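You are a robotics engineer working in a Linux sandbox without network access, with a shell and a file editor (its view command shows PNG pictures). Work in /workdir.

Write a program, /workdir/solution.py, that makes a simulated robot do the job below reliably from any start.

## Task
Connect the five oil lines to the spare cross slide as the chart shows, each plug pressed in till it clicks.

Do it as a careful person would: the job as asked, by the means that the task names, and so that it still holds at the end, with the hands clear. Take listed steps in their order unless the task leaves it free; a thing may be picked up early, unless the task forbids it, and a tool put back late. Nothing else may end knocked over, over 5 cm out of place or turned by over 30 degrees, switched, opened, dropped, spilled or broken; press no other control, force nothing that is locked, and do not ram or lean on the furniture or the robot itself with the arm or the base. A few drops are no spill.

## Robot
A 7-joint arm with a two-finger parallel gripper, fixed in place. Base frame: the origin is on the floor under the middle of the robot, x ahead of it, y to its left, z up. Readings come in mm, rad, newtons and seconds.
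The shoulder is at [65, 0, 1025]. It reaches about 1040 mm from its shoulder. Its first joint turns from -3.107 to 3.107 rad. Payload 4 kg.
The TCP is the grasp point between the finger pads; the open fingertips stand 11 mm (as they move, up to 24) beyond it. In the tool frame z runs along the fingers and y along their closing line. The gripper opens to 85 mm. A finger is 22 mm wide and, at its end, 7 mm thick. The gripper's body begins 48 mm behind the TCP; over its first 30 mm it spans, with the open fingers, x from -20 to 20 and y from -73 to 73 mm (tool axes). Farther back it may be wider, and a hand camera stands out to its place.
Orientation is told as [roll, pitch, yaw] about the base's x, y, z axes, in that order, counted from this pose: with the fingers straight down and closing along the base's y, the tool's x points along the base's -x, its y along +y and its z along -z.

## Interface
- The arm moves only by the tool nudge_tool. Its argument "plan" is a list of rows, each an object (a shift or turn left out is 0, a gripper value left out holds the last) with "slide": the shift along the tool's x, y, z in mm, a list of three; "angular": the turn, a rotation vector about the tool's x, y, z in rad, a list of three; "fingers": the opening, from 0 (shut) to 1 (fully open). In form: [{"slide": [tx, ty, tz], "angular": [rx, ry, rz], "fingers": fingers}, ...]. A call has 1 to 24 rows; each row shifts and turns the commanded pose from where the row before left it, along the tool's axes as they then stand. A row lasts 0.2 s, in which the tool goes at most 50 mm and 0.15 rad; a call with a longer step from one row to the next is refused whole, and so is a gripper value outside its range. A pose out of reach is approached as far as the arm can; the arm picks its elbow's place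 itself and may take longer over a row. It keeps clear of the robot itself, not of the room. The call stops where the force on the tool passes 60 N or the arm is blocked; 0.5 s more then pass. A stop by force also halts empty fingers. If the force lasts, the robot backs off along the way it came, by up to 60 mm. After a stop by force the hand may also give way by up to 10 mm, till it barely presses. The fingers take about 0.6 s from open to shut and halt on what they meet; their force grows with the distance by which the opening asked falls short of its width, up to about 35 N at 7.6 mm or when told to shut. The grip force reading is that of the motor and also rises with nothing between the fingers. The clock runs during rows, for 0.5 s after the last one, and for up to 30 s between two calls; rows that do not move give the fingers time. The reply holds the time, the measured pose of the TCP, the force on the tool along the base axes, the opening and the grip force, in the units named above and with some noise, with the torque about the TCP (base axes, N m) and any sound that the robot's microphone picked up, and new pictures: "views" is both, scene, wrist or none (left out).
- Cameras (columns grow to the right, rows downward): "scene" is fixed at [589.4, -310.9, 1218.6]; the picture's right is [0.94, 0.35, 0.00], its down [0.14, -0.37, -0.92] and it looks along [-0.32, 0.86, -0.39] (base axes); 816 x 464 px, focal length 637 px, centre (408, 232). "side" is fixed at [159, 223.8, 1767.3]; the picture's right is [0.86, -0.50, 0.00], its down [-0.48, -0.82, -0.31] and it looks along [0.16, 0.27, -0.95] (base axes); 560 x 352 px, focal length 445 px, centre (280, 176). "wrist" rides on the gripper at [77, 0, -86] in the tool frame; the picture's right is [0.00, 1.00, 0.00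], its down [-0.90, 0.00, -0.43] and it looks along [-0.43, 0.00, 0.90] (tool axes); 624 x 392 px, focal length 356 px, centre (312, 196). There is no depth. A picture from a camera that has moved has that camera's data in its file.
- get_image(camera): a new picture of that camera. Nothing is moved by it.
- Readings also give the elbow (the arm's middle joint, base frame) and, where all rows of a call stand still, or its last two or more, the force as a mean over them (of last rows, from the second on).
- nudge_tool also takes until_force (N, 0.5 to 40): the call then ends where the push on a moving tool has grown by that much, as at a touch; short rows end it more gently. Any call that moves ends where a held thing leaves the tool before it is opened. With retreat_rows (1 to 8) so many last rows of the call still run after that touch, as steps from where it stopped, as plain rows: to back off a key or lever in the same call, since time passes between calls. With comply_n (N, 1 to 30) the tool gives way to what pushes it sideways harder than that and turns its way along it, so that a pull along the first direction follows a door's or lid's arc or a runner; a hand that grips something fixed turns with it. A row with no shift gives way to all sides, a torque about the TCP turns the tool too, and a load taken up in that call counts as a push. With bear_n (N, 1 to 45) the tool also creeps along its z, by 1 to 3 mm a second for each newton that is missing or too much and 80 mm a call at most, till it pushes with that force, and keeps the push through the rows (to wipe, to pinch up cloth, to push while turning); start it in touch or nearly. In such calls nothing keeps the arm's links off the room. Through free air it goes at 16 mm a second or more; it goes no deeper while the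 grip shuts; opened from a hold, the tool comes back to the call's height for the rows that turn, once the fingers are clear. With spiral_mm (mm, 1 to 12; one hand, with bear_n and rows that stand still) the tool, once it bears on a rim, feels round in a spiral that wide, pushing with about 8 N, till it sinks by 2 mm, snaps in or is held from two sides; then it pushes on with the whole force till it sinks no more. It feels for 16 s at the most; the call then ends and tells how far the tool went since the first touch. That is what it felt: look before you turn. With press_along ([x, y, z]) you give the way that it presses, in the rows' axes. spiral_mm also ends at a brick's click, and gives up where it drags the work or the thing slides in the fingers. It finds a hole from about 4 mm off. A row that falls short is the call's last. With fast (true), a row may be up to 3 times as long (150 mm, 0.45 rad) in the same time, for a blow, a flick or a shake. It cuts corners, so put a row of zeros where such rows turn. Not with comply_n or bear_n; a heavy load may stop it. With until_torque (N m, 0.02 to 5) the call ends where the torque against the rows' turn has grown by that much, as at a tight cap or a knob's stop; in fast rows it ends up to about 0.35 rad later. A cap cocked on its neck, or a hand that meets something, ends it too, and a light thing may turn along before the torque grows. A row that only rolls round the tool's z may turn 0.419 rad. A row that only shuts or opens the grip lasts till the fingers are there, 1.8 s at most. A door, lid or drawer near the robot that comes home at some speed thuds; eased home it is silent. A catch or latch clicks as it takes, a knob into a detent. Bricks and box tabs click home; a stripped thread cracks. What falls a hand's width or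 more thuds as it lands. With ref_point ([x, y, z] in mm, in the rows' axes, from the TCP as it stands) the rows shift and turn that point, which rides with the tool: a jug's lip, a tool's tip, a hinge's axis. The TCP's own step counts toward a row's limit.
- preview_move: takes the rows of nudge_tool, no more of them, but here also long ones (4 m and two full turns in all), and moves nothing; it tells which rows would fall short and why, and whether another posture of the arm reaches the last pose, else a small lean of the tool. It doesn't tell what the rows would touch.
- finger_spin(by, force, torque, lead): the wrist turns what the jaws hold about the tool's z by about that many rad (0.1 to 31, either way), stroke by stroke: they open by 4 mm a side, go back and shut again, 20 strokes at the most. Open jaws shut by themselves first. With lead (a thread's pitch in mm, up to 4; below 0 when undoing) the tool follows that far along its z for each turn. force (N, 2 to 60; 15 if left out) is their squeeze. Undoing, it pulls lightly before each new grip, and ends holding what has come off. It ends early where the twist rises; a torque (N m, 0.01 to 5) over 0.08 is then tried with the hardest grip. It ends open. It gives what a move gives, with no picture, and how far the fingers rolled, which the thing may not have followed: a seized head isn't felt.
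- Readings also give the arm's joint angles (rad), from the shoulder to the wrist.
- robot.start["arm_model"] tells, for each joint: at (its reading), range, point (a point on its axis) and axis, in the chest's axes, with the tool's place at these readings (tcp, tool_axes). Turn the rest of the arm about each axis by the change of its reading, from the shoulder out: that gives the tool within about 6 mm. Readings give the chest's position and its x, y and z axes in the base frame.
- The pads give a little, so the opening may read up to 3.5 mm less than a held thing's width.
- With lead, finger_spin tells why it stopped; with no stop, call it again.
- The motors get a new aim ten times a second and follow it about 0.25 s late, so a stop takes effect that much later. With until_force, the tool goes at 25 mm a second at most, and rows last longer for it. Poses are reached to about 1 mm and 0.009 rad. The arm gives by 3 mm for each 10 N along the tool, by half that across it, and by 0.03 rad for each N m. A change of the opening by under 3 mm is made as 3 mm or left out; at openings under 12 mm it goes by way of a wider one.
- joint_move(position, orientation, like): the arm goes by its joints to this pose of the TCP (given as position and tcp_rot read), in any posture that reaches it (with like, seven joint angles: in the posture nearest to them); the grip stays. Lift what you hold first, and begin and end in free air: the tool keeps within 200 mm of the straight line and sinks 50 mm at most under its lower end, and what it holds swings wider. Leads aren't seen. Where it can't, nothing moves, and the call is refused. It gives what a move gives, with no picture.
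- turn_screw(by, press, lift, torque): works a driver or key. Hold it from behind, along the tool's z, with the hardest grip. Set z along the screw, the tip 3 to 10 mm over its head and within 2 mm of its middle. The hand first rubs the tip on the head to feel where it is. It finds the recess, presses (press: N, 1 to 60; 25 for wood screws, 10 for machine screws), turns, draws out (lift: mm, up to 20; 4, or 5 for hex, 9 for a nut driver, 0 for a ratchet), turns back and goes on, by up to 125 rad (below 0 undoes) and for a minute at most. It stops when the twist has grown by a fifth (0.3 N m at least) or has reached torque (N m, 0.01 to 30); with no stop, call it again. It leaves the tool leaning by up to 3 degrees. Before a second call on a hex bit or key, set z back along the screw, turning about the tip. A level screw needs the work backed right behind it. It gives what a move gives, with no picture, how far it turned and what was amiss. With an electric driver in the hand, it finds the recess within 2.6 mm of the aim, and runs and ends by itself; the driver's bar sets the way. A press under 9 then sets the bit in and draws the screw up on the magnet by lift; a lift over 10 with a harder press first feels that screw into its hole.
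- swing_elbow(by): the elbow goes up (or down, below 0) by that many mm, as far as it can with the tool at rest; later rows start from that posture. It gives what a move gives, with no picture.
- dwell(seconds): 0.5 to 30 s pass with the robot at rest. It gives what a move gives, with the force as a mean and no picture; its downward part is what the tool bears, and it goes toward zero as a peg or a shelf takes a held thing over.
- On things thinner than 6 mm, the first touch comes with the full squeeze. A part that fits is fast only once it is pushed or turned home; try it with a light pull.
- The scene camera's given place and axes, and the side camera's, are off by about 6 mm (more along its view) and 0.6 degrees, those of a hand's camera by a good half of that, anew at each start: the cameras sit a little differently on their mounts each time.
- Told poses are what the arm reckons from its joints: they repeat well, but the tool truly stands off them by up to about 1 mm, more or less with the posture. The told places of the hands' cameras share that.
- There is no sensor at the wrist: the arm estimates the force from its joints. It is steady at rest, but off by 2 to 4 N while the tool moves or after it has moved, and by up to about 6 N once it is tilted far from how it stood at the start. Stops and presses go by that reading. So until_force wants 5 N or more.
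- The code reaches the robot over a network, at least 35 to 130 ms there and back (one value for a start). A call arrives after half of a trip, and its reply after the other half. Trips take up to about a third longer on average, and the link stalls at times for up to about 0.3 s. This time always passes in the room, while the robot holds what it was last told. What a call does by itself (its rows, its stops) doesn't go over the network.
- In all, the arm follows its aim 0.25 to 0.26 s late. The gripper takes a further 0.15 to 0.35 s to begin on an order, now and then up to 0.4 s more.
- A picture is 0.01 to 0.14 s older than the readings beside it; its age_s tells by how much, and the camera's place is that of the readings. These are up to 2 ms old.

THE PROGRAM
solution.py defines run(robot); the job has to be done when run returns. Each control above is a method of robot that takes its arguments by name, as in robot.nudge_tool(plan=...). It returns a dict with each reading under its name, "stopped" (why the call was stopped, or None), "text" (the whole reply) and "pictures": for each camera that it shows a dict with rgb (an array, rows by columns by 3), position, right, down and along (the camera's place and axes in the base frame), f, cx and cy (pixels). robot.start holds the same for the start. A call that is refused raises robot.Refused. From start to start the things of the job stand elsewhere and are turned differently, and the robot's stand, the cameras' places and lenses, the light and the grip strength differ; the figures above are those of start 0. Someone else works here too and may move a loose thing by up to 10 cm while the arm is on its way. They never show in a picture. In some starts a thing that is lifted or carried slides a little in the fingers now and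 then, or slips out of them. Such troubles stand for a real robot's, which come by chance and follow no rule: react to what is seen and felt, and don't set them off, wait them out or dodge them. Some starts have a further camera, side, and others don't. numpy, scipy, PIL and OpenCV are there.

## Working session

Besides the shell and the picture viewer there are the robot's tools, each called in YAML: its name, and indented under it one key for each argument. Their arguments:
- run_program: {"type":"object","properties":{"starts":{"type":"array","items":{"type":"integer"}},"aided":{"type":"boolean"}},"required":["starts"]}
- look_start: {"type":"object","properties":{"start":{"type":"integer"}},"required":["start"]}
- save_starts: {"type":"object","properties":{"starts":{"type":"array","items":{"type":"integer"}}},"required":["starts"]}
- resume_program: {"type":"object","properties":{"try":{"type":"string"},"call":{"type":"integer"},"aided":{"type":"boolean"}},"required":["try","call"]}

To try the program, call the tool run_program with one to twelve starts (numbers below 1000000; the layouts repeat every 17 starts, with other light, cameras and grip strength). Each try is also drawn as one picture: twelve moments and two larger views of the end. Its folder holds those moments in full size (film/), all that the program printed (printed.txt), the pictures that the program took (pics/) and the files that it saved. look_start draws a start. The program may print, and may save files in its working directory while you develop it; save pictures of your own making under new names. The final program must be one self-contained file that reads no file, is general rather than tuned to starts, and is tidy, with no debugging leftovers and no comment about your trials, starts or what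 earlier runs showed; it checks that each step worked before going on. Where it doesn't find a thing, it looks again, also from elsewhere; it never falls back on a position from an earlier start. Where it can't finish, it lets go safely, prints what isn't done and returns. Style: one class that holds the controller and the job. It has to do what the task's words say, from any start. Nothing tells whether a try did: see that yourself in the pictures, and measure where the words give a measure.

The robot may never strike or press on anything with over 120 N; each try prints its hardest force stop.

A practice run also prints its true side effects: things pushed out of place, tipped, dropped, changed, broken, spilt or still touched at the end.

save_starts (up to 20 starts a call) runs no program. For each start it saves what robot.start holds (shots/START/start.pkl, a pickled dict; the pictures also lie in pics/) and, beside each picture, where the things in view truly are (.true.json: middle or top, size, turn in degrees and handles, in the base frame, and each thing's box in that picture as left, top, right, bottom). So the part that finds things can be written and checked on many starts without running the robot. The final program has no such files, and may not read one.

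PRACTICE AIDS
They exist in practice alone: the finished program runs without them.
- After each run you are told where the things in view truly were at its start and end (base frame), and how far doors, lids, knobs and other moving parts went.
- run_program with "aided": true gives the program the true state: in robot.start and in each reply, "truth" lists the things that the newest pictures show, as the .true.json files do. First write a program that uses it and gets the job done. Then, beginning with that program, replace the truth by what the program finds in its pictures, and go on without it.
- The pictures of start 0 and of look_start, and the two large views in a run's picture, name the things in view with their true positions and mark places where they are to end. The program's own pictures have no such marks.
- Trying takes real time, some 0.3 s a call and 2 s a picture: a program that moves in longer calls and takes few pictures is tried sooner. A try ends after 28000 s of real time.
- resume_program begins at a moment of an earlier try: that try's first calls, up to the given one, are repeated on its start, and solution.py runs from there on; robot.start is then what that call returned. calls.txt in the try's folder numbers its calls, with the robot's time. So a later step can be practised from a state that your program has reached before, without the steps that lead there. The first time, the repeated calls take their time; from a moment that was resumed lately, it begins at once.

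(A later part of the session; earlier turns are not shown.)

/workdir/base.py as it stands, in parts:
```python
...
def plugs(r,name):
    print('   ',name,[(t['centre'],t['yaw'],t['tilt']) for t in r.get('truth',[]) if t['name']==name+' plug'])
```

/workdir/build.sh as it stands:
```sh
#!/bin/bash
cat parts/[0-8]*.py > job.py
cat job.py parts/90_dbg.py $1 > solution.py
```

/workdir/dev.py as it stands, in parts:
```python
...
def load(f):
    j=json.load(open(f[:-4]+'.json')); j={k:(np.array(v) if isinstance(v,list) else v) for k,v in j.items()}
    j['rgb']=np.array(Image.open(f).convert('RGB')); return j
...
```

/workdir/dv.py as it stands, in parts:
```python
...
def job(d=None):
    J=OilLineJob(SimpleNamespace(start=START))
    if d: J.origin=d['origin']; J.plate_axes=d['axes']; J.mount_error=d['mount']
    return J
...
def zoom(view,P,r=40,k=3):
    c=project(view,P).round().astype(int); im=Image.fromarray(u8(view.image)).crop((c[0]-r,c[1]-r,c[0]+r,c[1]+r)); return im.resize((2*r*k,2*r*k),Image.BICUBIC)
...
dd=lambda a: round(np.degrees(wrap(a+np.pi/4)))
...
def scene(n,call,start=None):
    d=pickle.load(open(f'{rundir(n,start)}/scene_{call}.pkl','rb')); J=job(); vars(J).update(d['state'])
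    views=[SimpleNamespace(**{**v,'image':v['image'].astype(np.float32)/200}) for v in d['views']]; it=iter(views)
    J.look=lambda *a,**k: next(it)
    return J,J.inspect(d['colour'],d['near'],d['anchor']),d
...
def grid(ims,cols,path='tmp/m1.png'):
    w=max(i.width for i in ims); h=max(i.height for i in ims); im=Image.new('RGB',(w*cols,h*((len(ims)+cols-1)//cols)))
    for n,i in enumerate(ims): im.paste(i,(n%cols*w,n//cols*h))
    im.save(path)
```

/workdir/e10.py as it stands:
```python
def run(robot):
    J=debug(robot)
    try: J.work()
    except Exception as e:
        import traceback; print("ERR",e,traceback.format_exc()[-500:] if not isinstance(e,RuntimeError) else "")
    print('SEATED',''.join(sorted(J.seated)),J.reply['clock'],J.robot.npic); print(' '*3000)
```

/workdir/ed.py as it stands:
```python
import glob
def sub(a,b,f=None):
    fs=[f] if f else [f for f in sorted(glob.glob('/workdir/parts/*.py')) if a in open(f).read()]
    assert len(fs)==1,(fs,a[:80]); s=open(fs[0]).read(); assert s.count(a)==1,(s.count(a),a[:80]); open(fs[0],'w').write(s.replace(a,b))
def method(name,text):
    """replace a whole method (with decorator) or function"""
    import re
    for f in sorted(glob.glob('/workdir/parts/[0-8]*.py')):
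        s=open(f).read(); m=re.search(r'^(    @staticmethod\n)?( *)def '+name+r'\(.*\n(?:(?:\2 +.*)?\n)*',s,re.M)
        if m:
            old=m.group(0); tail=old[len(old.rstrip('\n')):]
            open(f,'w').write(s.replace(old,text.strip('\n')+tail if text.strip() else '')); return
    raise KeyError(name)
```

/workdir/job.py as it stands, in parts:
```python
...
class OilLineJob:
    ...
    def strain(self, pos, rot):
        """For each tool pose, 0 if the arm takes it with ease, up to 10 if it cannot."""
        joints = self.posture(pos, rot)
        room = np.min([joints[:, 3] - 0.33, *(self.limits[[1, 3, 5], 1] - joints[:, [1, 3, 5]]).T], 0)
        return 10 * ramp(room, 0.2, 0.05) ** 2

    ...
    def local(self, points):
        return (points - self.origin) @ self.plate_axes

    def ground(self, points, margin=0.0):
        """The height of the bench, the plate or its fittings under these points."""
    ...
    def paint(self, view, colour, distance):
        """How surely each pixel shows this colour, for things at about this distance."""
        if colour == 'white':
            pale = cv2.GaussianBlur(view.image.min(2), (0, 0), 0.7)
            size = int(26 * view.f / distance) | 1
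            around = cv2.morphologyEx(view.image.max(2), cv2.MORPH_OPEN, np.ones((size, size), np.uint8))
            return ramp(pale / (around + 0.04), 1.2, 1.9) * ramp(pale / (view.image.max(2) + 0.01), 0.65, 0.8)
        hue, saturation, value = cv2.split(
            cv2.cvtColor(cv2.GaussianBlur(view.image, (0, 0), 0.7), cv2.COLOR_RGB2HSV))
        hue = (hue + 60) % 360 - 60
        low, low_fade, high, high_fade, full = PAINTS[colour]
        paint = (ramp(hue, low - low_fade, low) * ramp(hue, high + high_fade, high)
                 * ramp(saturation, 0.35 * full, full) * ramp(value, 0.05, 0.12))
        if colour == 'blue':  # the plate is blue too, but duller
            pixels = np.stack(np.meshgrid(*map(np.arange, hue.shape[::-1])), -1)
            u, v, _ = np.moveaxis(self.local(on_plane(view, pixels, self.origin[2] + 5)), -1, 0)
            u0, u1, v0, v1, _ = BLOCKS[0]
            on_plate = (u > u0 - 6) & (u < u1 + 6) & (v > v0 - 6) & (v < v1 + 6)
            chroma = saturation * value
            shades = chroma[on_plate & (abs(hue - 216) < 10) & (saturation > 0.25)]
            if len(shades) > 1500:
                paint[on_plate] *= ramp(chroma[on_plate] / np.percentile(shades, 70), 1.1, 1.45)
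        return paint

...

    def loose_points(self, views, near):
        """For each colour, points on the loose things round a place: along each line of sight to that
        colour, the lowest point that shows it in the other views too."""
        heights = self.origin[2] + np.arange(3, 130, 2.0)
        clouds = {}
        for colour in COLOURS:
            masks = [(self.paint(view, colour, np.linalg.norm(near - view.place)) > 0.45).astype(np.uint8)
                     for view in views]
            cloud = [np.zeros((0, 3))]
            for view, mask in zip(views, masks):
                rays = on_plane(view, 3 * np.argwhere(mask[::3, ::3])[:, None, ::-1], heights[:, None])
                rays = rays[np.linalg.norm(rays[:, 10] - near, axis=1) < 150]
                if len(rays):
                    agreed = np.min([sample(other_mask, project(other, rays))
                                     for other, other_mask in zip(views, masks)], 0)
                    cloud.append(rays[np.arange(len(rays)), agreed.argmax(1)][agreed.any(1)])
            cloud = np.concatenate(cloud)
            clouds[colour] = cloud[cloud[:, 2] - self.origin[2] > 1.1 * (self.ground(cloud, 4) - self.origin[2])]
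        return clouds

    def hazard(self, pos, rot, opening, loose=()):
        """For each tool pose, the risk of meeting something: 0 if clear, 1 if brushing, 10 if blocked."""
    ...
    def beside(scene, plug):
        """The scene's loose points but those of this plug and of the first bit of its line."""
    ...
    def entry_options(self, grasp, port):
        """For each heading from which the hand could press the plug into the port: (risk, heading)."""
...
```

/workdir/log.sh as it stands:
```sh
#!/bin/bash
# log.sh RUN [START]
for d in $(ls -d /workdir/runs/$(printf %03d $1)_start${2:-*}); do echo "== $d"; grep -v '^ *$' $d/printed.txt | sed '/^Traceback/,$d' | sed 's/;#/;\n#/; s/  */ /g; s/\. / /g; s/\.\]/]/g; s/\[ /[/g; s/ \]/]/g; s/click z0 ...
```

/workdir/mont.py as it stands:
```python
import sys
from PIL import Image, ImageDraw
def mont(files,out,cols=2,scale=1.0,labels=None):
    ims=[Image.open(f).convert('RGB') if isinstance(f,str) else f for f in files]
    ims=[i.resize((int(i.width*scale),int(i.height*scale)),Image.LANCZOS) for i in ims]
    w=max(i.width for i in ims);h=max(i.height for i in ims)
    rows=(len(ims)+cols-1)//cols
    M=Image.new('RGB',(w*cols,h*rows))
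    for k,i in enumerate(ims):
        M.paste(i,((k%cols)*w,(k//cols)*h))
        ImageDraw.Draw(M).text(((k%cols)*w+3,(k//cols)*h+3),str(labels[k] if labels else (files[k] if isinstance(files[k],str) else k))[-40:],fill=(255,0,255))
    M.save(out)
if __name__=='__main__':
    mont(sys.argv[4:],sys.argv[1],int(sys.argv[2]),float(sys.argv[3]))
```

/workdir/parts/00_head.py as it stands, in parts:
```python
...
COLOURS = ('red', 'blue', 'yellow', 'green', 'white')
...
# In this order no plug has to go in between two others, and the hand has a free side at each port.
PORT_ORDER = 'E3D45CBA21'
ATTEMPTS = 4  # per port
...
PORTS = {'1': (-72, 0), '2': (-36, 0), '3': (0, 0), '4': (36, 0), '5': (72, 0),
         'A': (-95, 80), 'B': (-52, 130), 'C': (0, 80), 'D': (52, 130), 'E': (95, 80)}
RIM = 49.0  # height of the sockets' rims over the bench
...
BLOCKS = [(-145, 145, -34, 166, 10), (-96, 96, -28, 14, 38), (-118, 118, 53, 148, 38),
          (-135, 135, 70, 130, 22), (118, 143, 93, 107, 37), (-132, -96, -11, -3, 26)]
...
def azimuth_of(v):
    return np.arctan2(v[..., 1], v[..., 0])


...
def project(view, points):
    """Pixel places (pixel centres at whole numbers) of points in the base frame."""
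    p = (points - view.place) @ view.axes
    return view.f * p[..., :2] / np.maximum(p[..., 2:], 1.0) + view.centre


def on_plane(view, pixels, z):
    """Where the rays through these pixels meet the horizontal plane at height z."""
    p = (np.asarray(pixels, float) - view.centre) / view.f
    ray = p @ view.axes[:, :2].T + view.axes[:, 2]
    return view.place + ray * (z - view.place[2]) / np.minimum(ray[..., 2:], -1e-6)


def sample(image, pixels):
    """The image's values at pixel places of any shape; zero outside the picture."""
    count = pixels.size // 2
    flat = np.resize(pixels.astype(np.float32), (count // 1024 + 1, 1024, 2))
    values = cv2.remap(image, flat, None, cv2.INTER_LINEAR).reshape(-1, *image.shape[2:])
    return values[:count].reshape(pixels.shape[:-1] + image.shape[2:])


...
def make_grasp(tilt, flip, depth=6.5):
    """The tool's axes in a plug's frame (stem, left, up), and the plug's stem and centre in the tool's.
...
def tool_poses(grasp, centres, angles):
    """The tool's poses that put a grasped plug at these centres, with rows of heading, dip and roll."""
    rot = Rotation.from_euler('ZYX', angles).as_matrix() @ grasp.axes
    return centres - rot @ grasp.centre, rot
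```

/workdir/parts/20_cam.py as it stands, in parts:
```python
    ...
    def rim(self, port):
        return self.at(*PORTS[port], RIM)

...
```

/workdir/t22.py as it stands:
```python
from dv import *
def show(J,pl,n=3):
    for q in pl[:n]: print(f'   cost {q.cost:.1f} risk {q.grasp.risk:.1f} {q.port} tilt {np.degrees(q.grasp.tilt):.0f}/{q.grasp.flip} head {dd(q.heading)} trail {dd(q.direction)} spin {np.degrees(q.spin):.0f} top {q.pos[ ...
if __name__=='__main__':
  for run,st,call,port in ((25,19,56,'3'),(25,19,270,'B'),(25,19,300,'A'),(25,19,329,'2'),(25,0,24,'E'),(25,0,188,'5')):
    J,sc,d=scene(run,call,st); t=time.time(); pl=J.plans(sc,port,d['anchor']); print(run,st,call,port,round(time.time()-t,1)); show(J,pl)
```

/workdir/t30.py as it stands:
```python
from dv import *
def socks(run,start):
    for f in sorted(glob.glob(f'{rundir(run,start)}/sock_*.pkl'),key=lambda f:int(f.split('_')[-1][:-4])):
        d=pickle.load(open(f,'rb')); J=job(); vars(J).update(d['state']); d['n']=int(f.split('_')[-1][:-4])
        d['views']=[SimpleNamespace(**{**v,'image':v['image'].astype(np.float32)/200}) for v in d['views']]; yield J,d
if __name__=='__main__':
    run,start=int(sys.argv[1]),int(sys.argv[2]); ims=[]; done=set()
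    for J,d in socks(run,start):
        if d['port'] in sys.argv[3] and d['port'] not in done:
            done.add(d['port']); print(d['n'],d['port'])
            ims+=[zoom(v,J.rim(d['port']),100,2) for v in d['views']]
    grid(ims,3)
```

View /workdir/tmp/m1.png

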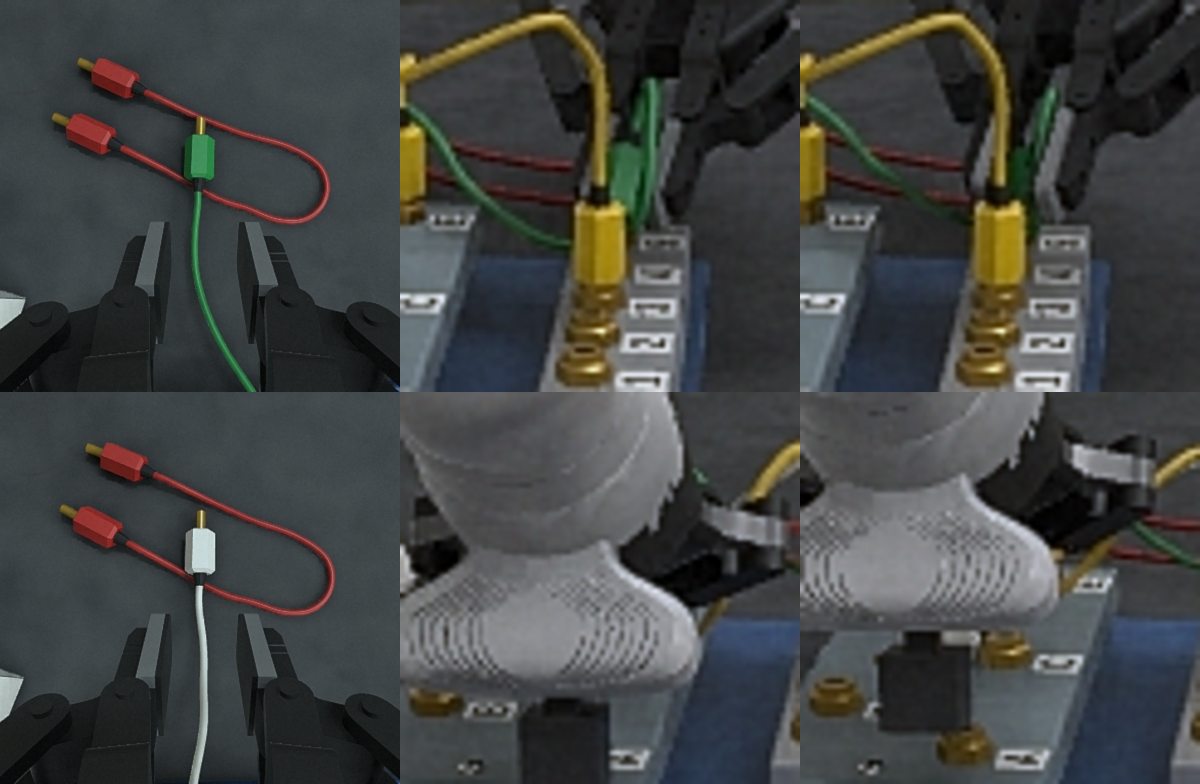

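```bash
cd /workdir && cat > t32.py <<'EOF'
from t22 import *
ims=[]
for run,st,call in ((28,52,879),(28,61,922),(27,37,453)):
    J,sc,d=scene(run,call,st); p=sc.plugs[0]; print(st,'stand',J.chart_stand.round(),'r',np.hypot(*(J.origin-J.shoulder)[:2]).round(),J.local(p.centre).round())
    loose=J.beside(sc,p); heading, dip = azimuth_of(p.stem), -np.arcsin(p.stem[2])
    for flip in (1,-1):
        row=[]
        for tilt in (35,45,55,65,75,85,100,115):
            g=make_grasp(np.radians(min(tilt,89)),flip); pos,rot=tool_poses(g,p.centre,[heading,dip+np.radians(max(tilt-89,0)),0]); ap=pos-np.array([[0],[40],[100]])*rot[:,2]; R=np.array([rot]*3)
            st_=J.chart_stand; J.chart_stand=None; h0=J.hazard(ap,R,30,loose).max(); J.chart_stand=st_
            row.append(f'{tilt}: {h0:.0f}/{J.hazard(ap,R,30,loose).max():.0f}/{J.strain(ap,R).max():.0f}')
        print(flip,*row,sep='  ')
    ims+=[zoom(v,p.centre,180,1) for v in sc.views]
grid(ims,3)
EOF
python3 t32.py
```

```text
52 stand [ 34. 287. -37.] r 443.0 [-107.  179.    8.]
1  35: 13/13/0  45: 15/15/0  55: 13/13/0  65: 12/12/0  75: 13/13/0  85: 12/12/0  100: 12/12/0  115: 11/11/10
-1  35: 13/13/0  45: 15/15/0  55: 13/13/0  65: 12/12/0  75: 13/13/0  85: 12/12/0  100: 12/12/0  115: 11/11/10
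61 stand [ 10. 259. -68.] r 543.0 [-112.  265.    8.]
1  35: 1/12/0  45: 1/11/0  55: 0/11/10  65: 0/11/10  75: 0/11/10  85: 1/11/10  100: 12/12/10  115: 12/12/10
-1  35: 13/13/0  45: 1/12/0  55: 0/11/10  65: 0/11/10  75: 0/11/10  85: 1/11/10  100: 12/12/10  115: 12/12/10
37 stand [-19. 231.  57.] r 497.0 [-236.  168.   11.]
1  35: 6/17/0  45: 3/14/0  55: 1/12/0  65: 0/11/0  75: 0/11/10  85: 0/11/10  100: 1/11/10  115: 11/11/10
-1  35: 17/17/0  45: 3/14/0  55: 1/12/0  65: 0/11/0  75: 0/11/10  85: 0/11/10  100: 1/11/10  115: 11/11/10
```

View /workdir/tmp/m1.png

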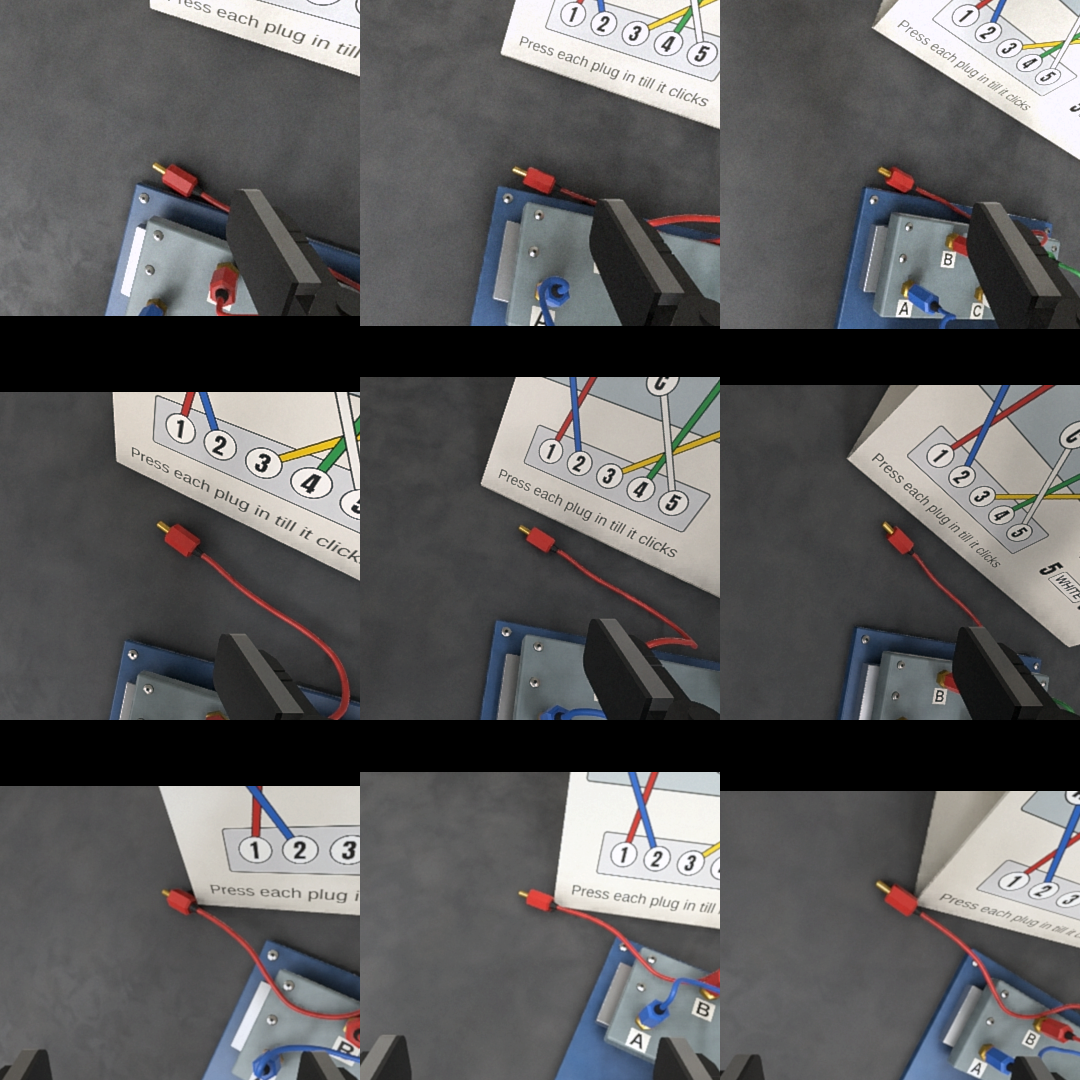

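```bash
cd /workdir && python3 - <<'EOF'
import json,glob,pickle
T=json.load(open(sorted(glob.glob('shots/1/pics/*scene.true.json'))[0])); print(type(T), [t for t in (T if isinstance(T,list) else T['things']) if 'chart' in t['name']])
print(pickle.load(open('plates.pkl','rb')))
EOF
cat > lay.py <<'EOF'
from dv import *
PL=pickle.load(open('plates.pkl','rb'))
def truth(n):
    out={}
    for f in glob.glob(f'shots/{n}/pics/*.true.json'):
        T=json.load(open(f)); T=T if isinstance(T,list) else T['things']
        for t in T: out[t['name'],tuple(t.get('centre',t.get('middle',[])))]=t
    return list(out.values())
EOF
python3 -c "
from lay import *
for n in (1,10,3): print([ (t['centre'],t['yaw']) for t in truth(n) if 'chart' in t['name']])
print([ (n,[t['centre'] for t in truth(n) if 'chart' in t['name']]) for n in range(17)])
"
```

```text
<class 'dict'> []
{0: (np.float64(361.92332300371766), np.float64(464.1883970375633), np.float64(-0.7835517807587563)), 1: (np.float64(388.20403052225436), np.float64(298.0330101849199), np.float64(-0.7768182096005135)), 2: (np.float64(500.3091699748704), np.float64(325.81735275644263), np.float64(-0.7970776094836529)), 3: (np.float64(381.39801028384704), np.float64(386.6331816403166), np.float64(-0.7993280521664645)), 4: (np.float64(470.98750828882146), np.float64(285.4989061115143), np.float64(-0.7905599966380588)), 5: (np.float64(302.2233361738417), np.float64(321.14338295413523), np.float64(-0.7827791826212952)), 6: (np.float64(432.67992189516445), np.float64(396.540789231751), np.float64(-0.7939808396812267)), 7: (np.float64(323.9293289805072), np.float64(365.3041942050844), np.float64(-0.7810874463118641)), 8: (np.float64(344.6323852460039), np.float64(353.29744874211536), np.float64(-0.7869636932472127)), 9: (np.float64(360.62743944723314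), np.float64(316.7757657508511), np.float64(-0.7869941788513907)), 10: (np.float64(459.2461920740416), np.float64(356.1090653080258), np.float64(-0.7822800086355018)), 11: (np.float64(432.858016363355), np.float64(313.57547365768426), np.float64(-0.7748764244981313)), 12: (np.float64(396.6155207363617), np.float64(428.7607611860852), np.float64(-0.780350918295025)), 13: (np.float64(293.22270539017956), np.float64(398.00242177305375), np.float64(-0.7760567974770545)), 14: (np.float64(403.4194997691124), np.float64(409.51246044775485), np.float64(-0.7812412663474056)), 15: (np.float64(363.23316278206266), np.float64(322.1919900299872), np.float64(-0.7883522783453067)), 16: (np.float64(401.0995887904931), np.float64(293.09445542976516), np.float64(-0.7869457073525848))}
[]
[]
[([559.0, 654.0, 873.0], -29.0)]
[(0, []), (1, []), (2, []), (3, [[559.0, 654.0, 873.0]]), (4, []), (5, []), (6, []), (7, []), (8, [[546.0, 603.0, 873.0]]), (9, []), (10, []), (11, []), (12, []), (13, []), (14, []), (15, []), (16, [])]
```

```bash
cd /workdir && cat > t33.py <<'EOF'
from dv import *
def states():
    seen=set()
    for d in sorted(glob.glob('runs/0[2-9]*_start*'))[::-1]:
        n=int(d.split('start')[1])%17; fs=glob.glob(d+'/state_*.pkl')
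        if fs and n not in seen:
            s=pickle.load(open(fs[0],'rb'))
            if s.get('chart_stand') is None: continue
            seen.add(n); J=job(); vars(J).update(s); yield n,J
if __name__=='__main__':
  for n,J in states():
    print(n,'r',np.hypot(*(J.origin-J.shoulder)[:2]).round(),'chart',J.chart_stand.round())
    for seated,port in (('','B'),('A','B'),('A2','B'),('A21','B'),('','2'),('2','A'),('2A','1')):
        J.seated=set('E3D45C'+seated); row=[]
        for flip in (1,-1):
            for tilt in (35,45,55,65):
                e=J.entry_options(make_grasp(np.radians(tilt),flip),port); r,h=min(e) if e else (99,0); row.append(f'{r:.1f}@{dd(h)}' if e else '-')
        if port=='B' or n==10: print(f'  {seated:3}>{port}',*[f'{r:9}' for r in row])
EOF
python3 t33.py
```

```text
15 r 442.0 chart [ 47. 244. -13.]
     >B 0.9@-105  0.8@-105  2.0@180   3.0@-165  0.9@-105  0.8@-105  2.0@180   3.0@-165 
  A  >B 1.9@-75   2.7@15    3.0@15    -         1.9@-75   2.7@15    3.0@15    -        
  A2 >B 1.9@-75   2.7@15    3.0@15    -         1.9@-75   2.7@15    3.0@15    -        
  A21>B 1.9@-75   2.7@15    3.0@15    -         1.9@-75   2.7@15    3.0@15    -        
10 r 543.0 chart [ 10. 259. -68.]
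     >B 0.0@-135  0.0@-120  0.5@-120  1.6@-165  0.0@-135  0.0@-120  0.5@-120  0.2@-105 
  A  >B 1.8@-165  2.5@-135  -         -         1.8@-165  2.5@-135  -         -        
  A2 >B 1.8@-165  2.6@-135  -         -         1.8@-165  2.6@-135  -         -        
  A21>B 1.8@-165  2.6@-135  -         -         1.8@-165  2.6@-135  -         -        
     >2 0.0@165   0.3@165   1.5@180   1.8@180   0.0@165   0.3@165   1.5@180   1.8@180  
  2  >A 0.2@-105  0.3@-105  1.9@-75   2.5@-165  0.2@-105  0.3@-105  1.9@-75   2.5@-165 
  2A >1 0.1@-105  0.8@165   1.9@180   2.3@180   0.1@-105  0.8@165   1.9@180   2.3@180  
5 r 397.0 chart [ 32. 286. -11.]
     >B 1.3@30    1.4@30    2.6@15    3.2@-165  1.3@30    1.4@30    2.6@15    3.1@-135 
  A  >B 1.3@30    1.4@30    2.6@15    -         1.3@30    1.4@30    2.6@15    -        
  A2 >B 1.3@30    1.4@30    2.6@15    -         1.3@30    1.4@30    2.6@15    -        
  A21>B 1.3@30    1.4@30    2.6@15    -         1.3@30    1.4@30    2.6@15    -        
1 r 443.0 chart [ 34. 287. -37.]
     >B 0.0@165   0.8@-105  1.4@180   1.8@180   0.0@165   0.8@-105  1.4@180   1.8@180  
  A  >B 0.9@165   2.7@15    -         -         0.9@165   2.7@15    -         -        
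  A2 >B 0.8@165   2.7@15    -         -         0.8@165   2.7@15    -         -        
  A21>B 0.8@165   2.7@15    -         -         0.8@165   2.7@15    -         -        
8 r 446.0 chart [ 10. 236.  64.]
     >B 1.1@-105  2.0@-105  2.6@15    3.0@-165  1.1@-105  2.0@-105  2.6@15    3.0@-165 
  A  >B 1.9@-75   2.7@15    2.6@15    -         1.9@-75   2.7@15    2.6@15    -        
  A2 >B 1.9@-75   2.7@15    2.6@15    -         1.9@-75   2.7@15    2.6@15    -        
  A21>B 1.9@-75   2.7@15    2.6@15    -         1.9@-75   2.7@15    2.6@15    -        
6 r 542.0 chart [ 39. 279. -33.]
     >B 0.3@-120  0.8@-120  1.5@-120  2.5@-150  0.3@-120  0.8@-120  0.6@-105  0.6@-105 
  A  >B 1.8@-165  2.8@-120  -         -         1.8@-165  2.8@-120  -         -        
  A2 >B 1.8@-165  3.1@-120  -         -         1.8@-165  3.1@-120  -         -        
  A21>B 1.8@-165  3.4@-135  -         -         1.8@-165  3.4@-135  -         -        
4 r 500.0 chart [-92. 289.  23.]
     >B 0.0@180   0.0@180   0.1@-120  0.8@180   0.0@180   0.0@180   0.1@-120  0.5@-120 
  A  >B 1.8@-165  2.3@-135  -         -         1.8@-165  2.3@-135  -         -        
  A2 >B 1.8@-165  2.6@-135  -         -         1.8@-165  2.6@-135  -         -        
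  A21>B 1.8@-165  2.6@-135  -         -         1.8@-165  2.6@-135  -         -        
3 r 497.0 chart [-19. 231.  57.]
     >B 0.9@-105  1.2@-105  2.8@-165  3.0@-165  0.9@-105  1.2@-105  2.0@-105  2.6@-105 
  A  >B 1.9@-75   4.2@-30   -         -         1.9@-75   3.8@-45   -         -        
  A2 >B 1.9@-75   4.2@-30   -         -         1.9@-75   3.8@-45   -         -        
  A21>B 1.9@-75   4.2@-30   -         -         1.9@-75   3.8@-45   -         -        
0 r 554.0 chart [-15. 241.   5.]
     >B 1.0@-105  1.6@-105  3.0@-150  3.0@-150  1.0@-105  1.6@-105  2.3@-105  2.8@-105 
  A  >B 1.9@-75   4.2@-30   -         -         1.9@-75   3.8@-45   -         -        
  A2 >B 1.9@-75   4.2@-30   -         -         1.9@-75   3.8@-45   -         -        
  A21>B 1.9@-75   4.2@-30   -         -         1.9@-75   3.8@-45   -         -        
2 r 550.0 chart [ 41. 237.  66.]
     >B 0.0@-135  0.0@-135  0.1@-120  0.9@-135  0.0@-135  0.0@-135  0.1@-120  0.2@-120 
  A  >B 1.8@-165  2.3@-135  -         -         1.8@-165  2.3@-135  -         -        
  A2 >B 1.8@-165  2.6@-135  -         -         1.8@-165  2.6@-135  -         -        
  A21>B 1.8@-165  2.6@-135  -         -         1.8@-165  2.6@-135  -         -        
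```

```bash
cd /workdir && cat > p2.py <<'EOF'
from ed import *
sub("PORT_ORDER = 'E3D45CBA21'","PORT_ORDER = 'E3D45C2BA1'")
method('loose_points','''
    def loose_points(self, views, near):
        """For each colour, points in the loose things round a place: along each line of sight to that
        colour, the middle of the lowest stretch that shows it in the other views too."""
        heights = self.origin[2] + np.arange(0, 150, 1.5)
        clouds = {}
        for colour in COLOURS:
            masks = [(self.paint(view, colour, np.linalg.norm(near - view.place)) > 0.45).astype(np.uint8)
                     for view in views]
            cloud = [np.zeros((0, 3))]
            for view, mask in zip(views, masks):
                rays = on_plane(view, 2 * np.argwhere(mask[::2, ::2])[:, None, ::-1], heights[:, None])
                rays = rays[np.linalg.norm((rays[:, 20] - near)[:, :2], axis=1) < 170]
                agreed = np.all([sample(other_mask, project(other, rays)) for other, other_mask in zip(views, masks)], 0)
                lowest = agreed & (np.diff(agreed.astype(int), prepend=0).clip(0).cumsum(1) == 1)
                found = lowest.any(1)
                cloud.append((rays * lowest[..., None]).sum(1)[found] / lowest.sum(1)[found, None])
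            cloud = np.concatenate(cloud)
            clouds[colour] = cloud[cloud[:, 2] - self.origin[2] > 1.1 * (self.ground(cloud, -3) - self.origin[2]) - 5]
        return clouds
''')
EOF
python3 p2.py; ./build.sh e10.py; cat > t34.py <<'EOF'
from t30 import *
def plot(J,clouds,c,R=110,k=1.8):
    im=np.zeros((int(2*R*k)+int(130*k),int(2*R*k),3),np.uint8)+40; col=dict(red=(255,60,60),blue=(80,120,255),yellow=(255,230,0),green=(0,220,0),white=(255,255,255)); c=J.local(c)
    f=lambda p:(int((p[0]-c[0]+R)*k),int((R-p[1]+c[1])*k)); g=lambda p:(int((p[0]-c[0]+R)*k),im.shape[0]-1-int(p[2]*k))
    for u0,u1,v0,v1,t in BLOCKS[:3]: cv2.rectangle(im,f((u0,v0)),f((u1,v1)),(90,90,90))
    for p in PORTS.values(): cv2.circle(im,f(p),int(10*k),(150,110,60)); cv2.line(im,g((p[0]-7,0,RIM)),g((p[0]+7,0,RIM)),(150,110,60))
    im[int(2*R*k):]//=2
    for colour,P in clouds.items():
        for p in J.local(P):
            if abs(p[1]-c[1])<R: cv2.circle(im,f(p),0,col[colour],-1); cv2.circle(im,g(p),0,col[colour],-1)
    return Image.fromarray(im)
if __name__=='__main__':
  ims=[]
  for st in map(int,sys.argv[2:]):
    done=set()
    for J,d in socks(int(sys.argv[1]),st):
        if d['port'] in done: continue
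        done.add(d['port']); c=J.rim(d['port']); t=time.time(); L=J.loose_points(d['views'],c); row={}
        for colour,P in L.items():
            q=P-c; n=((np.hypot(*q.T[:2])<12)&(q[:,2]>-8)&(q[:,2]<20))
            if n.any(): row[colour]=int(n.sum()),q[n].mean(0).round()
        print(st,d['n'],d['port'],row,end=' | ')
        if d['port'] in '1': ims+=[zoom(d['views'][1],c,130,1).resize((396,396)),plot(J,L,c)]
    print()
  grid(ims,4)
EOF
python3 t34.py 28 52 56 61 66
```

```text
52 237 D {'white': (15, array([ 0.,  0., -2.]))} | 52 326 4 {'white': (61, array([1., 2., 8.]))} | 52 384 5 {'white': (31, array([-4., -8.,  6.]))} | 52 448 C {'white': (8, array([-8., -7., -5.]))} | 52 541 B {'yellow': (2, array([-7., -2., -4.])), 'white': (18, array([ 5.,  4., -1.]))} | 52 658 A {'white': (3, array([-7., -8., -3.]))} | 52 728 2 {'white': (15, array([-1.,  3., 12.]))} | 52 873 1 {'white': (28, array([6., 6., 8.]))} | 
56 131 D {'white': (24, array([ 3.,  3., -2.]))} | 56 201 4 {'white': (42, array([-2., -4., -1.]))} | 56 259 5 {'yellow': (53, array([-4.,  8., -2.])), 'white': (24, array([ 2., -4.,  1.]))} | 56 322 C {'white': (5, array([-8., -8., -5.]))} | 56 400 B {'white': (11, array([ 3.,  4., -4.]))} | 56 470 A {} | 56 533 2 {'white': (27, array([ 0., -4.,  6.]))} | 56 589 1 {'white': (30, array([ 2., -1.,  4.]))} | 
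61 144 D {'white': (11, array([ 5.,  4., -4.]))} | 61 220 4 {'white': (11, array([-2.,  2.,  5.]))} | 61 446 5 {'yellow': (1, array([-5., -5., -1.])), 'green': (50, array([ 6., -7., -1.])), 'white': (8, array([-1.,  4., -5.]))} | 61 509 C {'yellow': (3, array([-3., -9.,  8.])), 'white': (4, array([-9., -7., -5.]))} | 61 695 B {'white': (13, array([ 4.,  4., -3.]))} | 61 763 A {'white': (2, array([-6., -9., -4.]))} | 61 858 2 {'white': (22, array([3., 3., 6.]))} | 61 916 1 {'white': (5, array([-6.,  0., -0.]))} | 
66 152 D {'yellow': (2, array([-7., -2., -7.])), 'white': (1, array([-7., -8., -6.]))} | 66 220 4 {'white': (74, array([2., 3., 8.]))} | 66 292 5 {'white': (46, array([ 2., -2.,  7.]))} | 66 372 C {'white': (5, array([-9., -7., -5.]))} | 66 487 B {'white': (21, array([ 2.,  4., -3.]))} | 66 585 A {'yellow': (5, array([-5., -6., -6.]))} | 66 650 2 {'yellow': (2, array([-5., -5., -4.])), 'white': (3, array([-9., -6., -1.]))} | 66 705 1 {'yellow': (3, array([-5., -5., -4.])), 'white': (30, array([-1.,  3.,  1.]))} | 
```

View /workdir/tmp/m1.png

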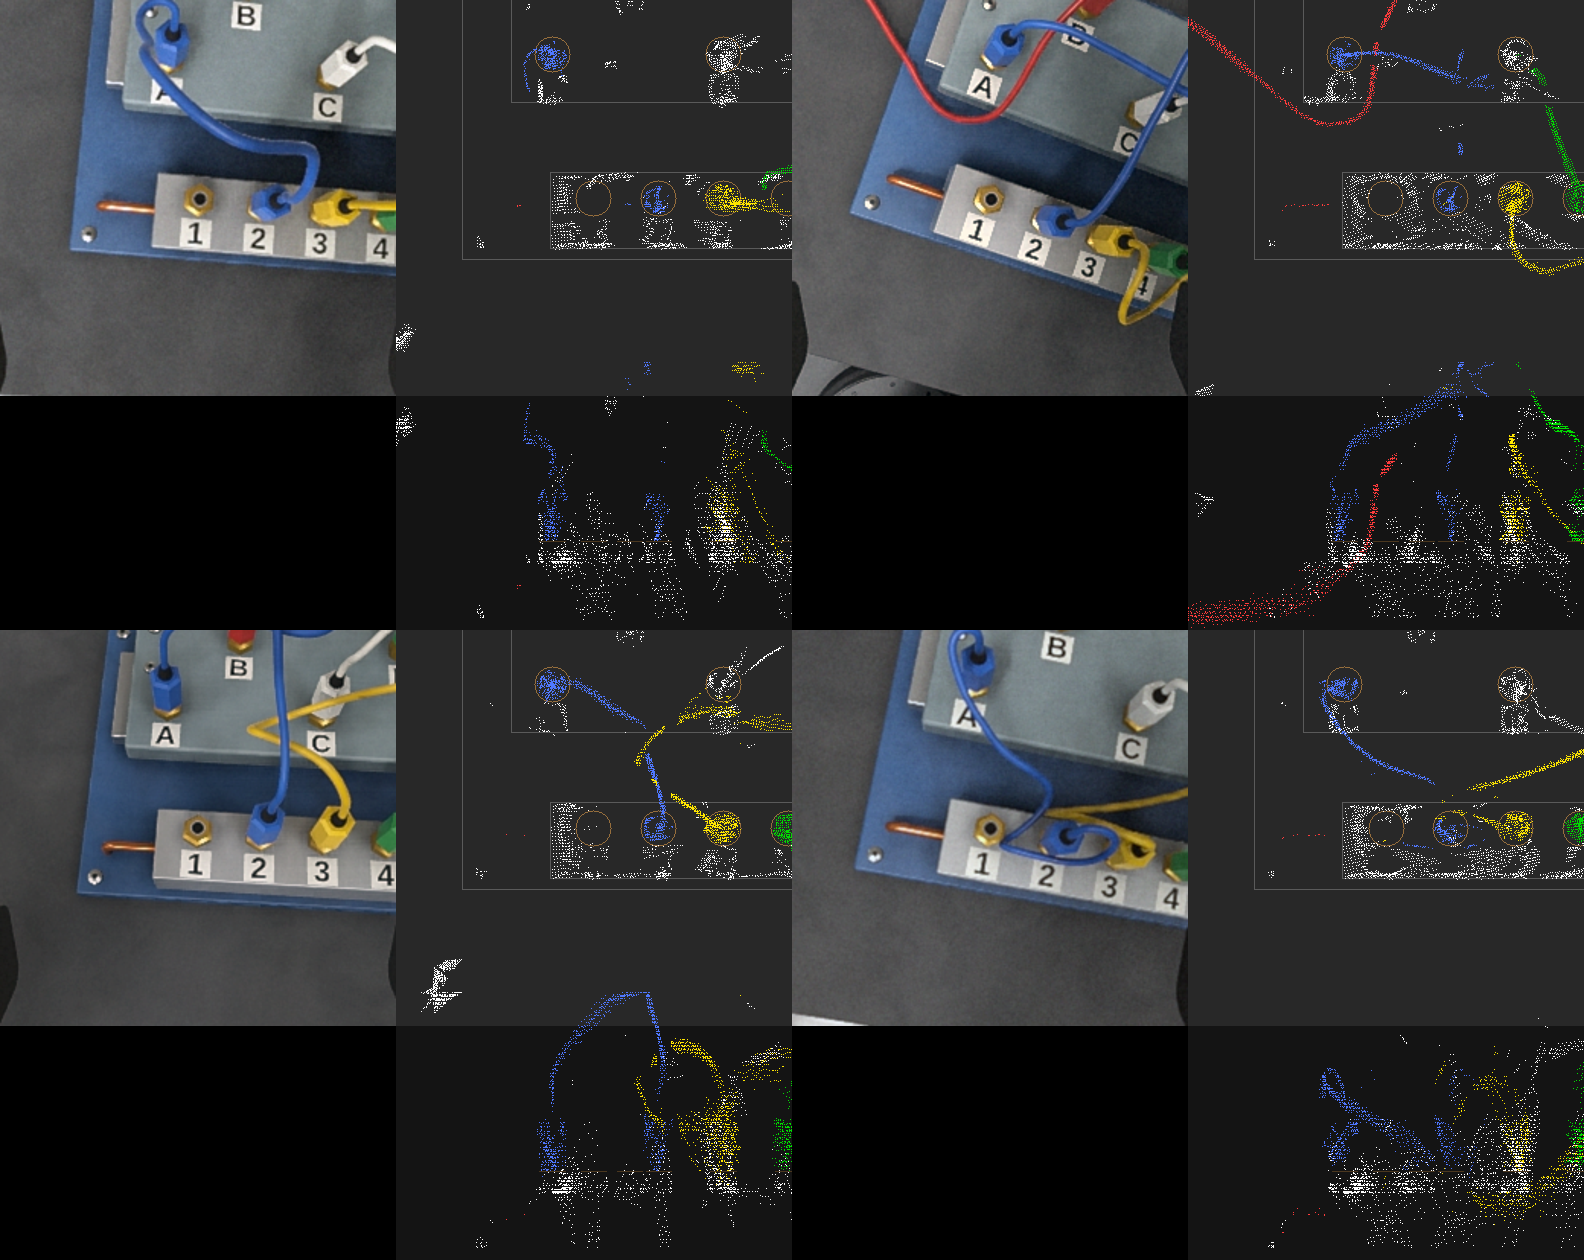

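```bash
cd /workdir && cat > p3.py <<'EOF'
from ed import *
sub('''            u, v, _ = np.moveaxis(self.local(on_plane(view, pixels, self.origin[2] + 5)), -1, 0)
            u0, u1, v0, v1, _ = BLOCKS[0]
            on_plate = (u > u0 - 6) & (u < u1 + 6) & (v > v0 - 6) & (v < v1 + 6)
''','''            low, high = self.origin[2] + np.array([5, BLOCKS[1][4] - 1])
            on_plate = ((self.ground(on_plane(view, pixels, low), 6) > low)
                        & (self.ground(on_plane(view, pixels, high), -2) < high))
''')
EOF
python3 p3.py; ./build.sh e10.py; for r in 25 26 27; do W=150 ./log.sh $r | grep -B5 -E 'left z[2-9]|left z1[0-9]' | grep -E '^#|left z[2-9]|==' ; done; for r in 25 26 27; do grep -lE 'left z[2-9]' runs/0${r}_*/printed.txt; done; cat e11.py
```

```text
runs/027_start34/printed.txt
def resume(robot, path):
    J=debug(robot); vars(J).update(pickle.load(open('/workdir/'+path,'rb'))); J.note(robot.dwell(seconds=.5)); return J
def run(robot):
    J=resume(robot,'runs/022_start0/state_116.pkl')
    def carry(plan,leashed):
        for i in range(0,len(plan.pos),3):
            J.move(*zip(plan.pos[i:i+3],plan.rot[i:i+3]),step=28.,angle=.1); J.robot.get_image(camera='scene'); print(J.local(J.pos).round(),*J.truth('green'))
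        return True
    J.carry=carry
    J.connect_plug('green','D',None)
```

```bash
cd /workdir && for r in 25 26 27; do W=250 ./log.sh $r | awk '/^==/{d=$2} /^# /{h=$0} /z3; press|eased z[23];.*z[23]|left z[2-9]/{print d, h; print "     ", $0}' | cut -c1-260; done
```

```text
/workdir/runs/027_start34 # 208 t=443 white->C
       in hand [1.5 0.7 0.4] 0.32 true [0.9 -0 -0.8] spiral [-2 -0.5 -11.3] True press 6.0 [-2 -4 27] z2; eased z2; press 4.0 [-2 -3 27] click z0; eased z2; left z3
/workdir/runs/027_start34 # 360 t=706 blue->2
       in hand [-1.1 -2.3 0] 0.75 true [-1.4 -0.3 1] spiral [-1.9 -2.8 -13.2] True press 7.0 [-3 -2 29] z3; eased z3; press -0.5 [1 -0 0] z-2; eased z-2;
/workdir/runs/027_start40 # 164 t=302 green->4
       in hand [1.1 -0.8 -0.5] 0.7 true [2.2 -0.8 1.6] spiral [-3.9 1 -5.2] True press 8.5 [-0 -3 27] z4; eased z3; press 6.1 [-1 -2 29] OK
/workdir/runs/027_start40 # 293 t=514 white->C
       in hand [2.7 -0.3 0.3] 0.53 true [-1.1 -0 3.7] spiral [-5.5 -2 -15] True press 5.5 [-2 -2 27] z3; eased z3; press -0.9 [-0 -2 0]; eased;
/workdir/runs/027_start44 # 135 t=217 yellow->3
       in hand [-0.7 -0.6 -0.3] 0.89 true [-0.7 0.5 0.5] spiral [1.8 -5.4 -13.2] True press 7.1 [-1 -3 27] z3; eased z3; press -0.4 [2 -0 -0]; eased;
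```

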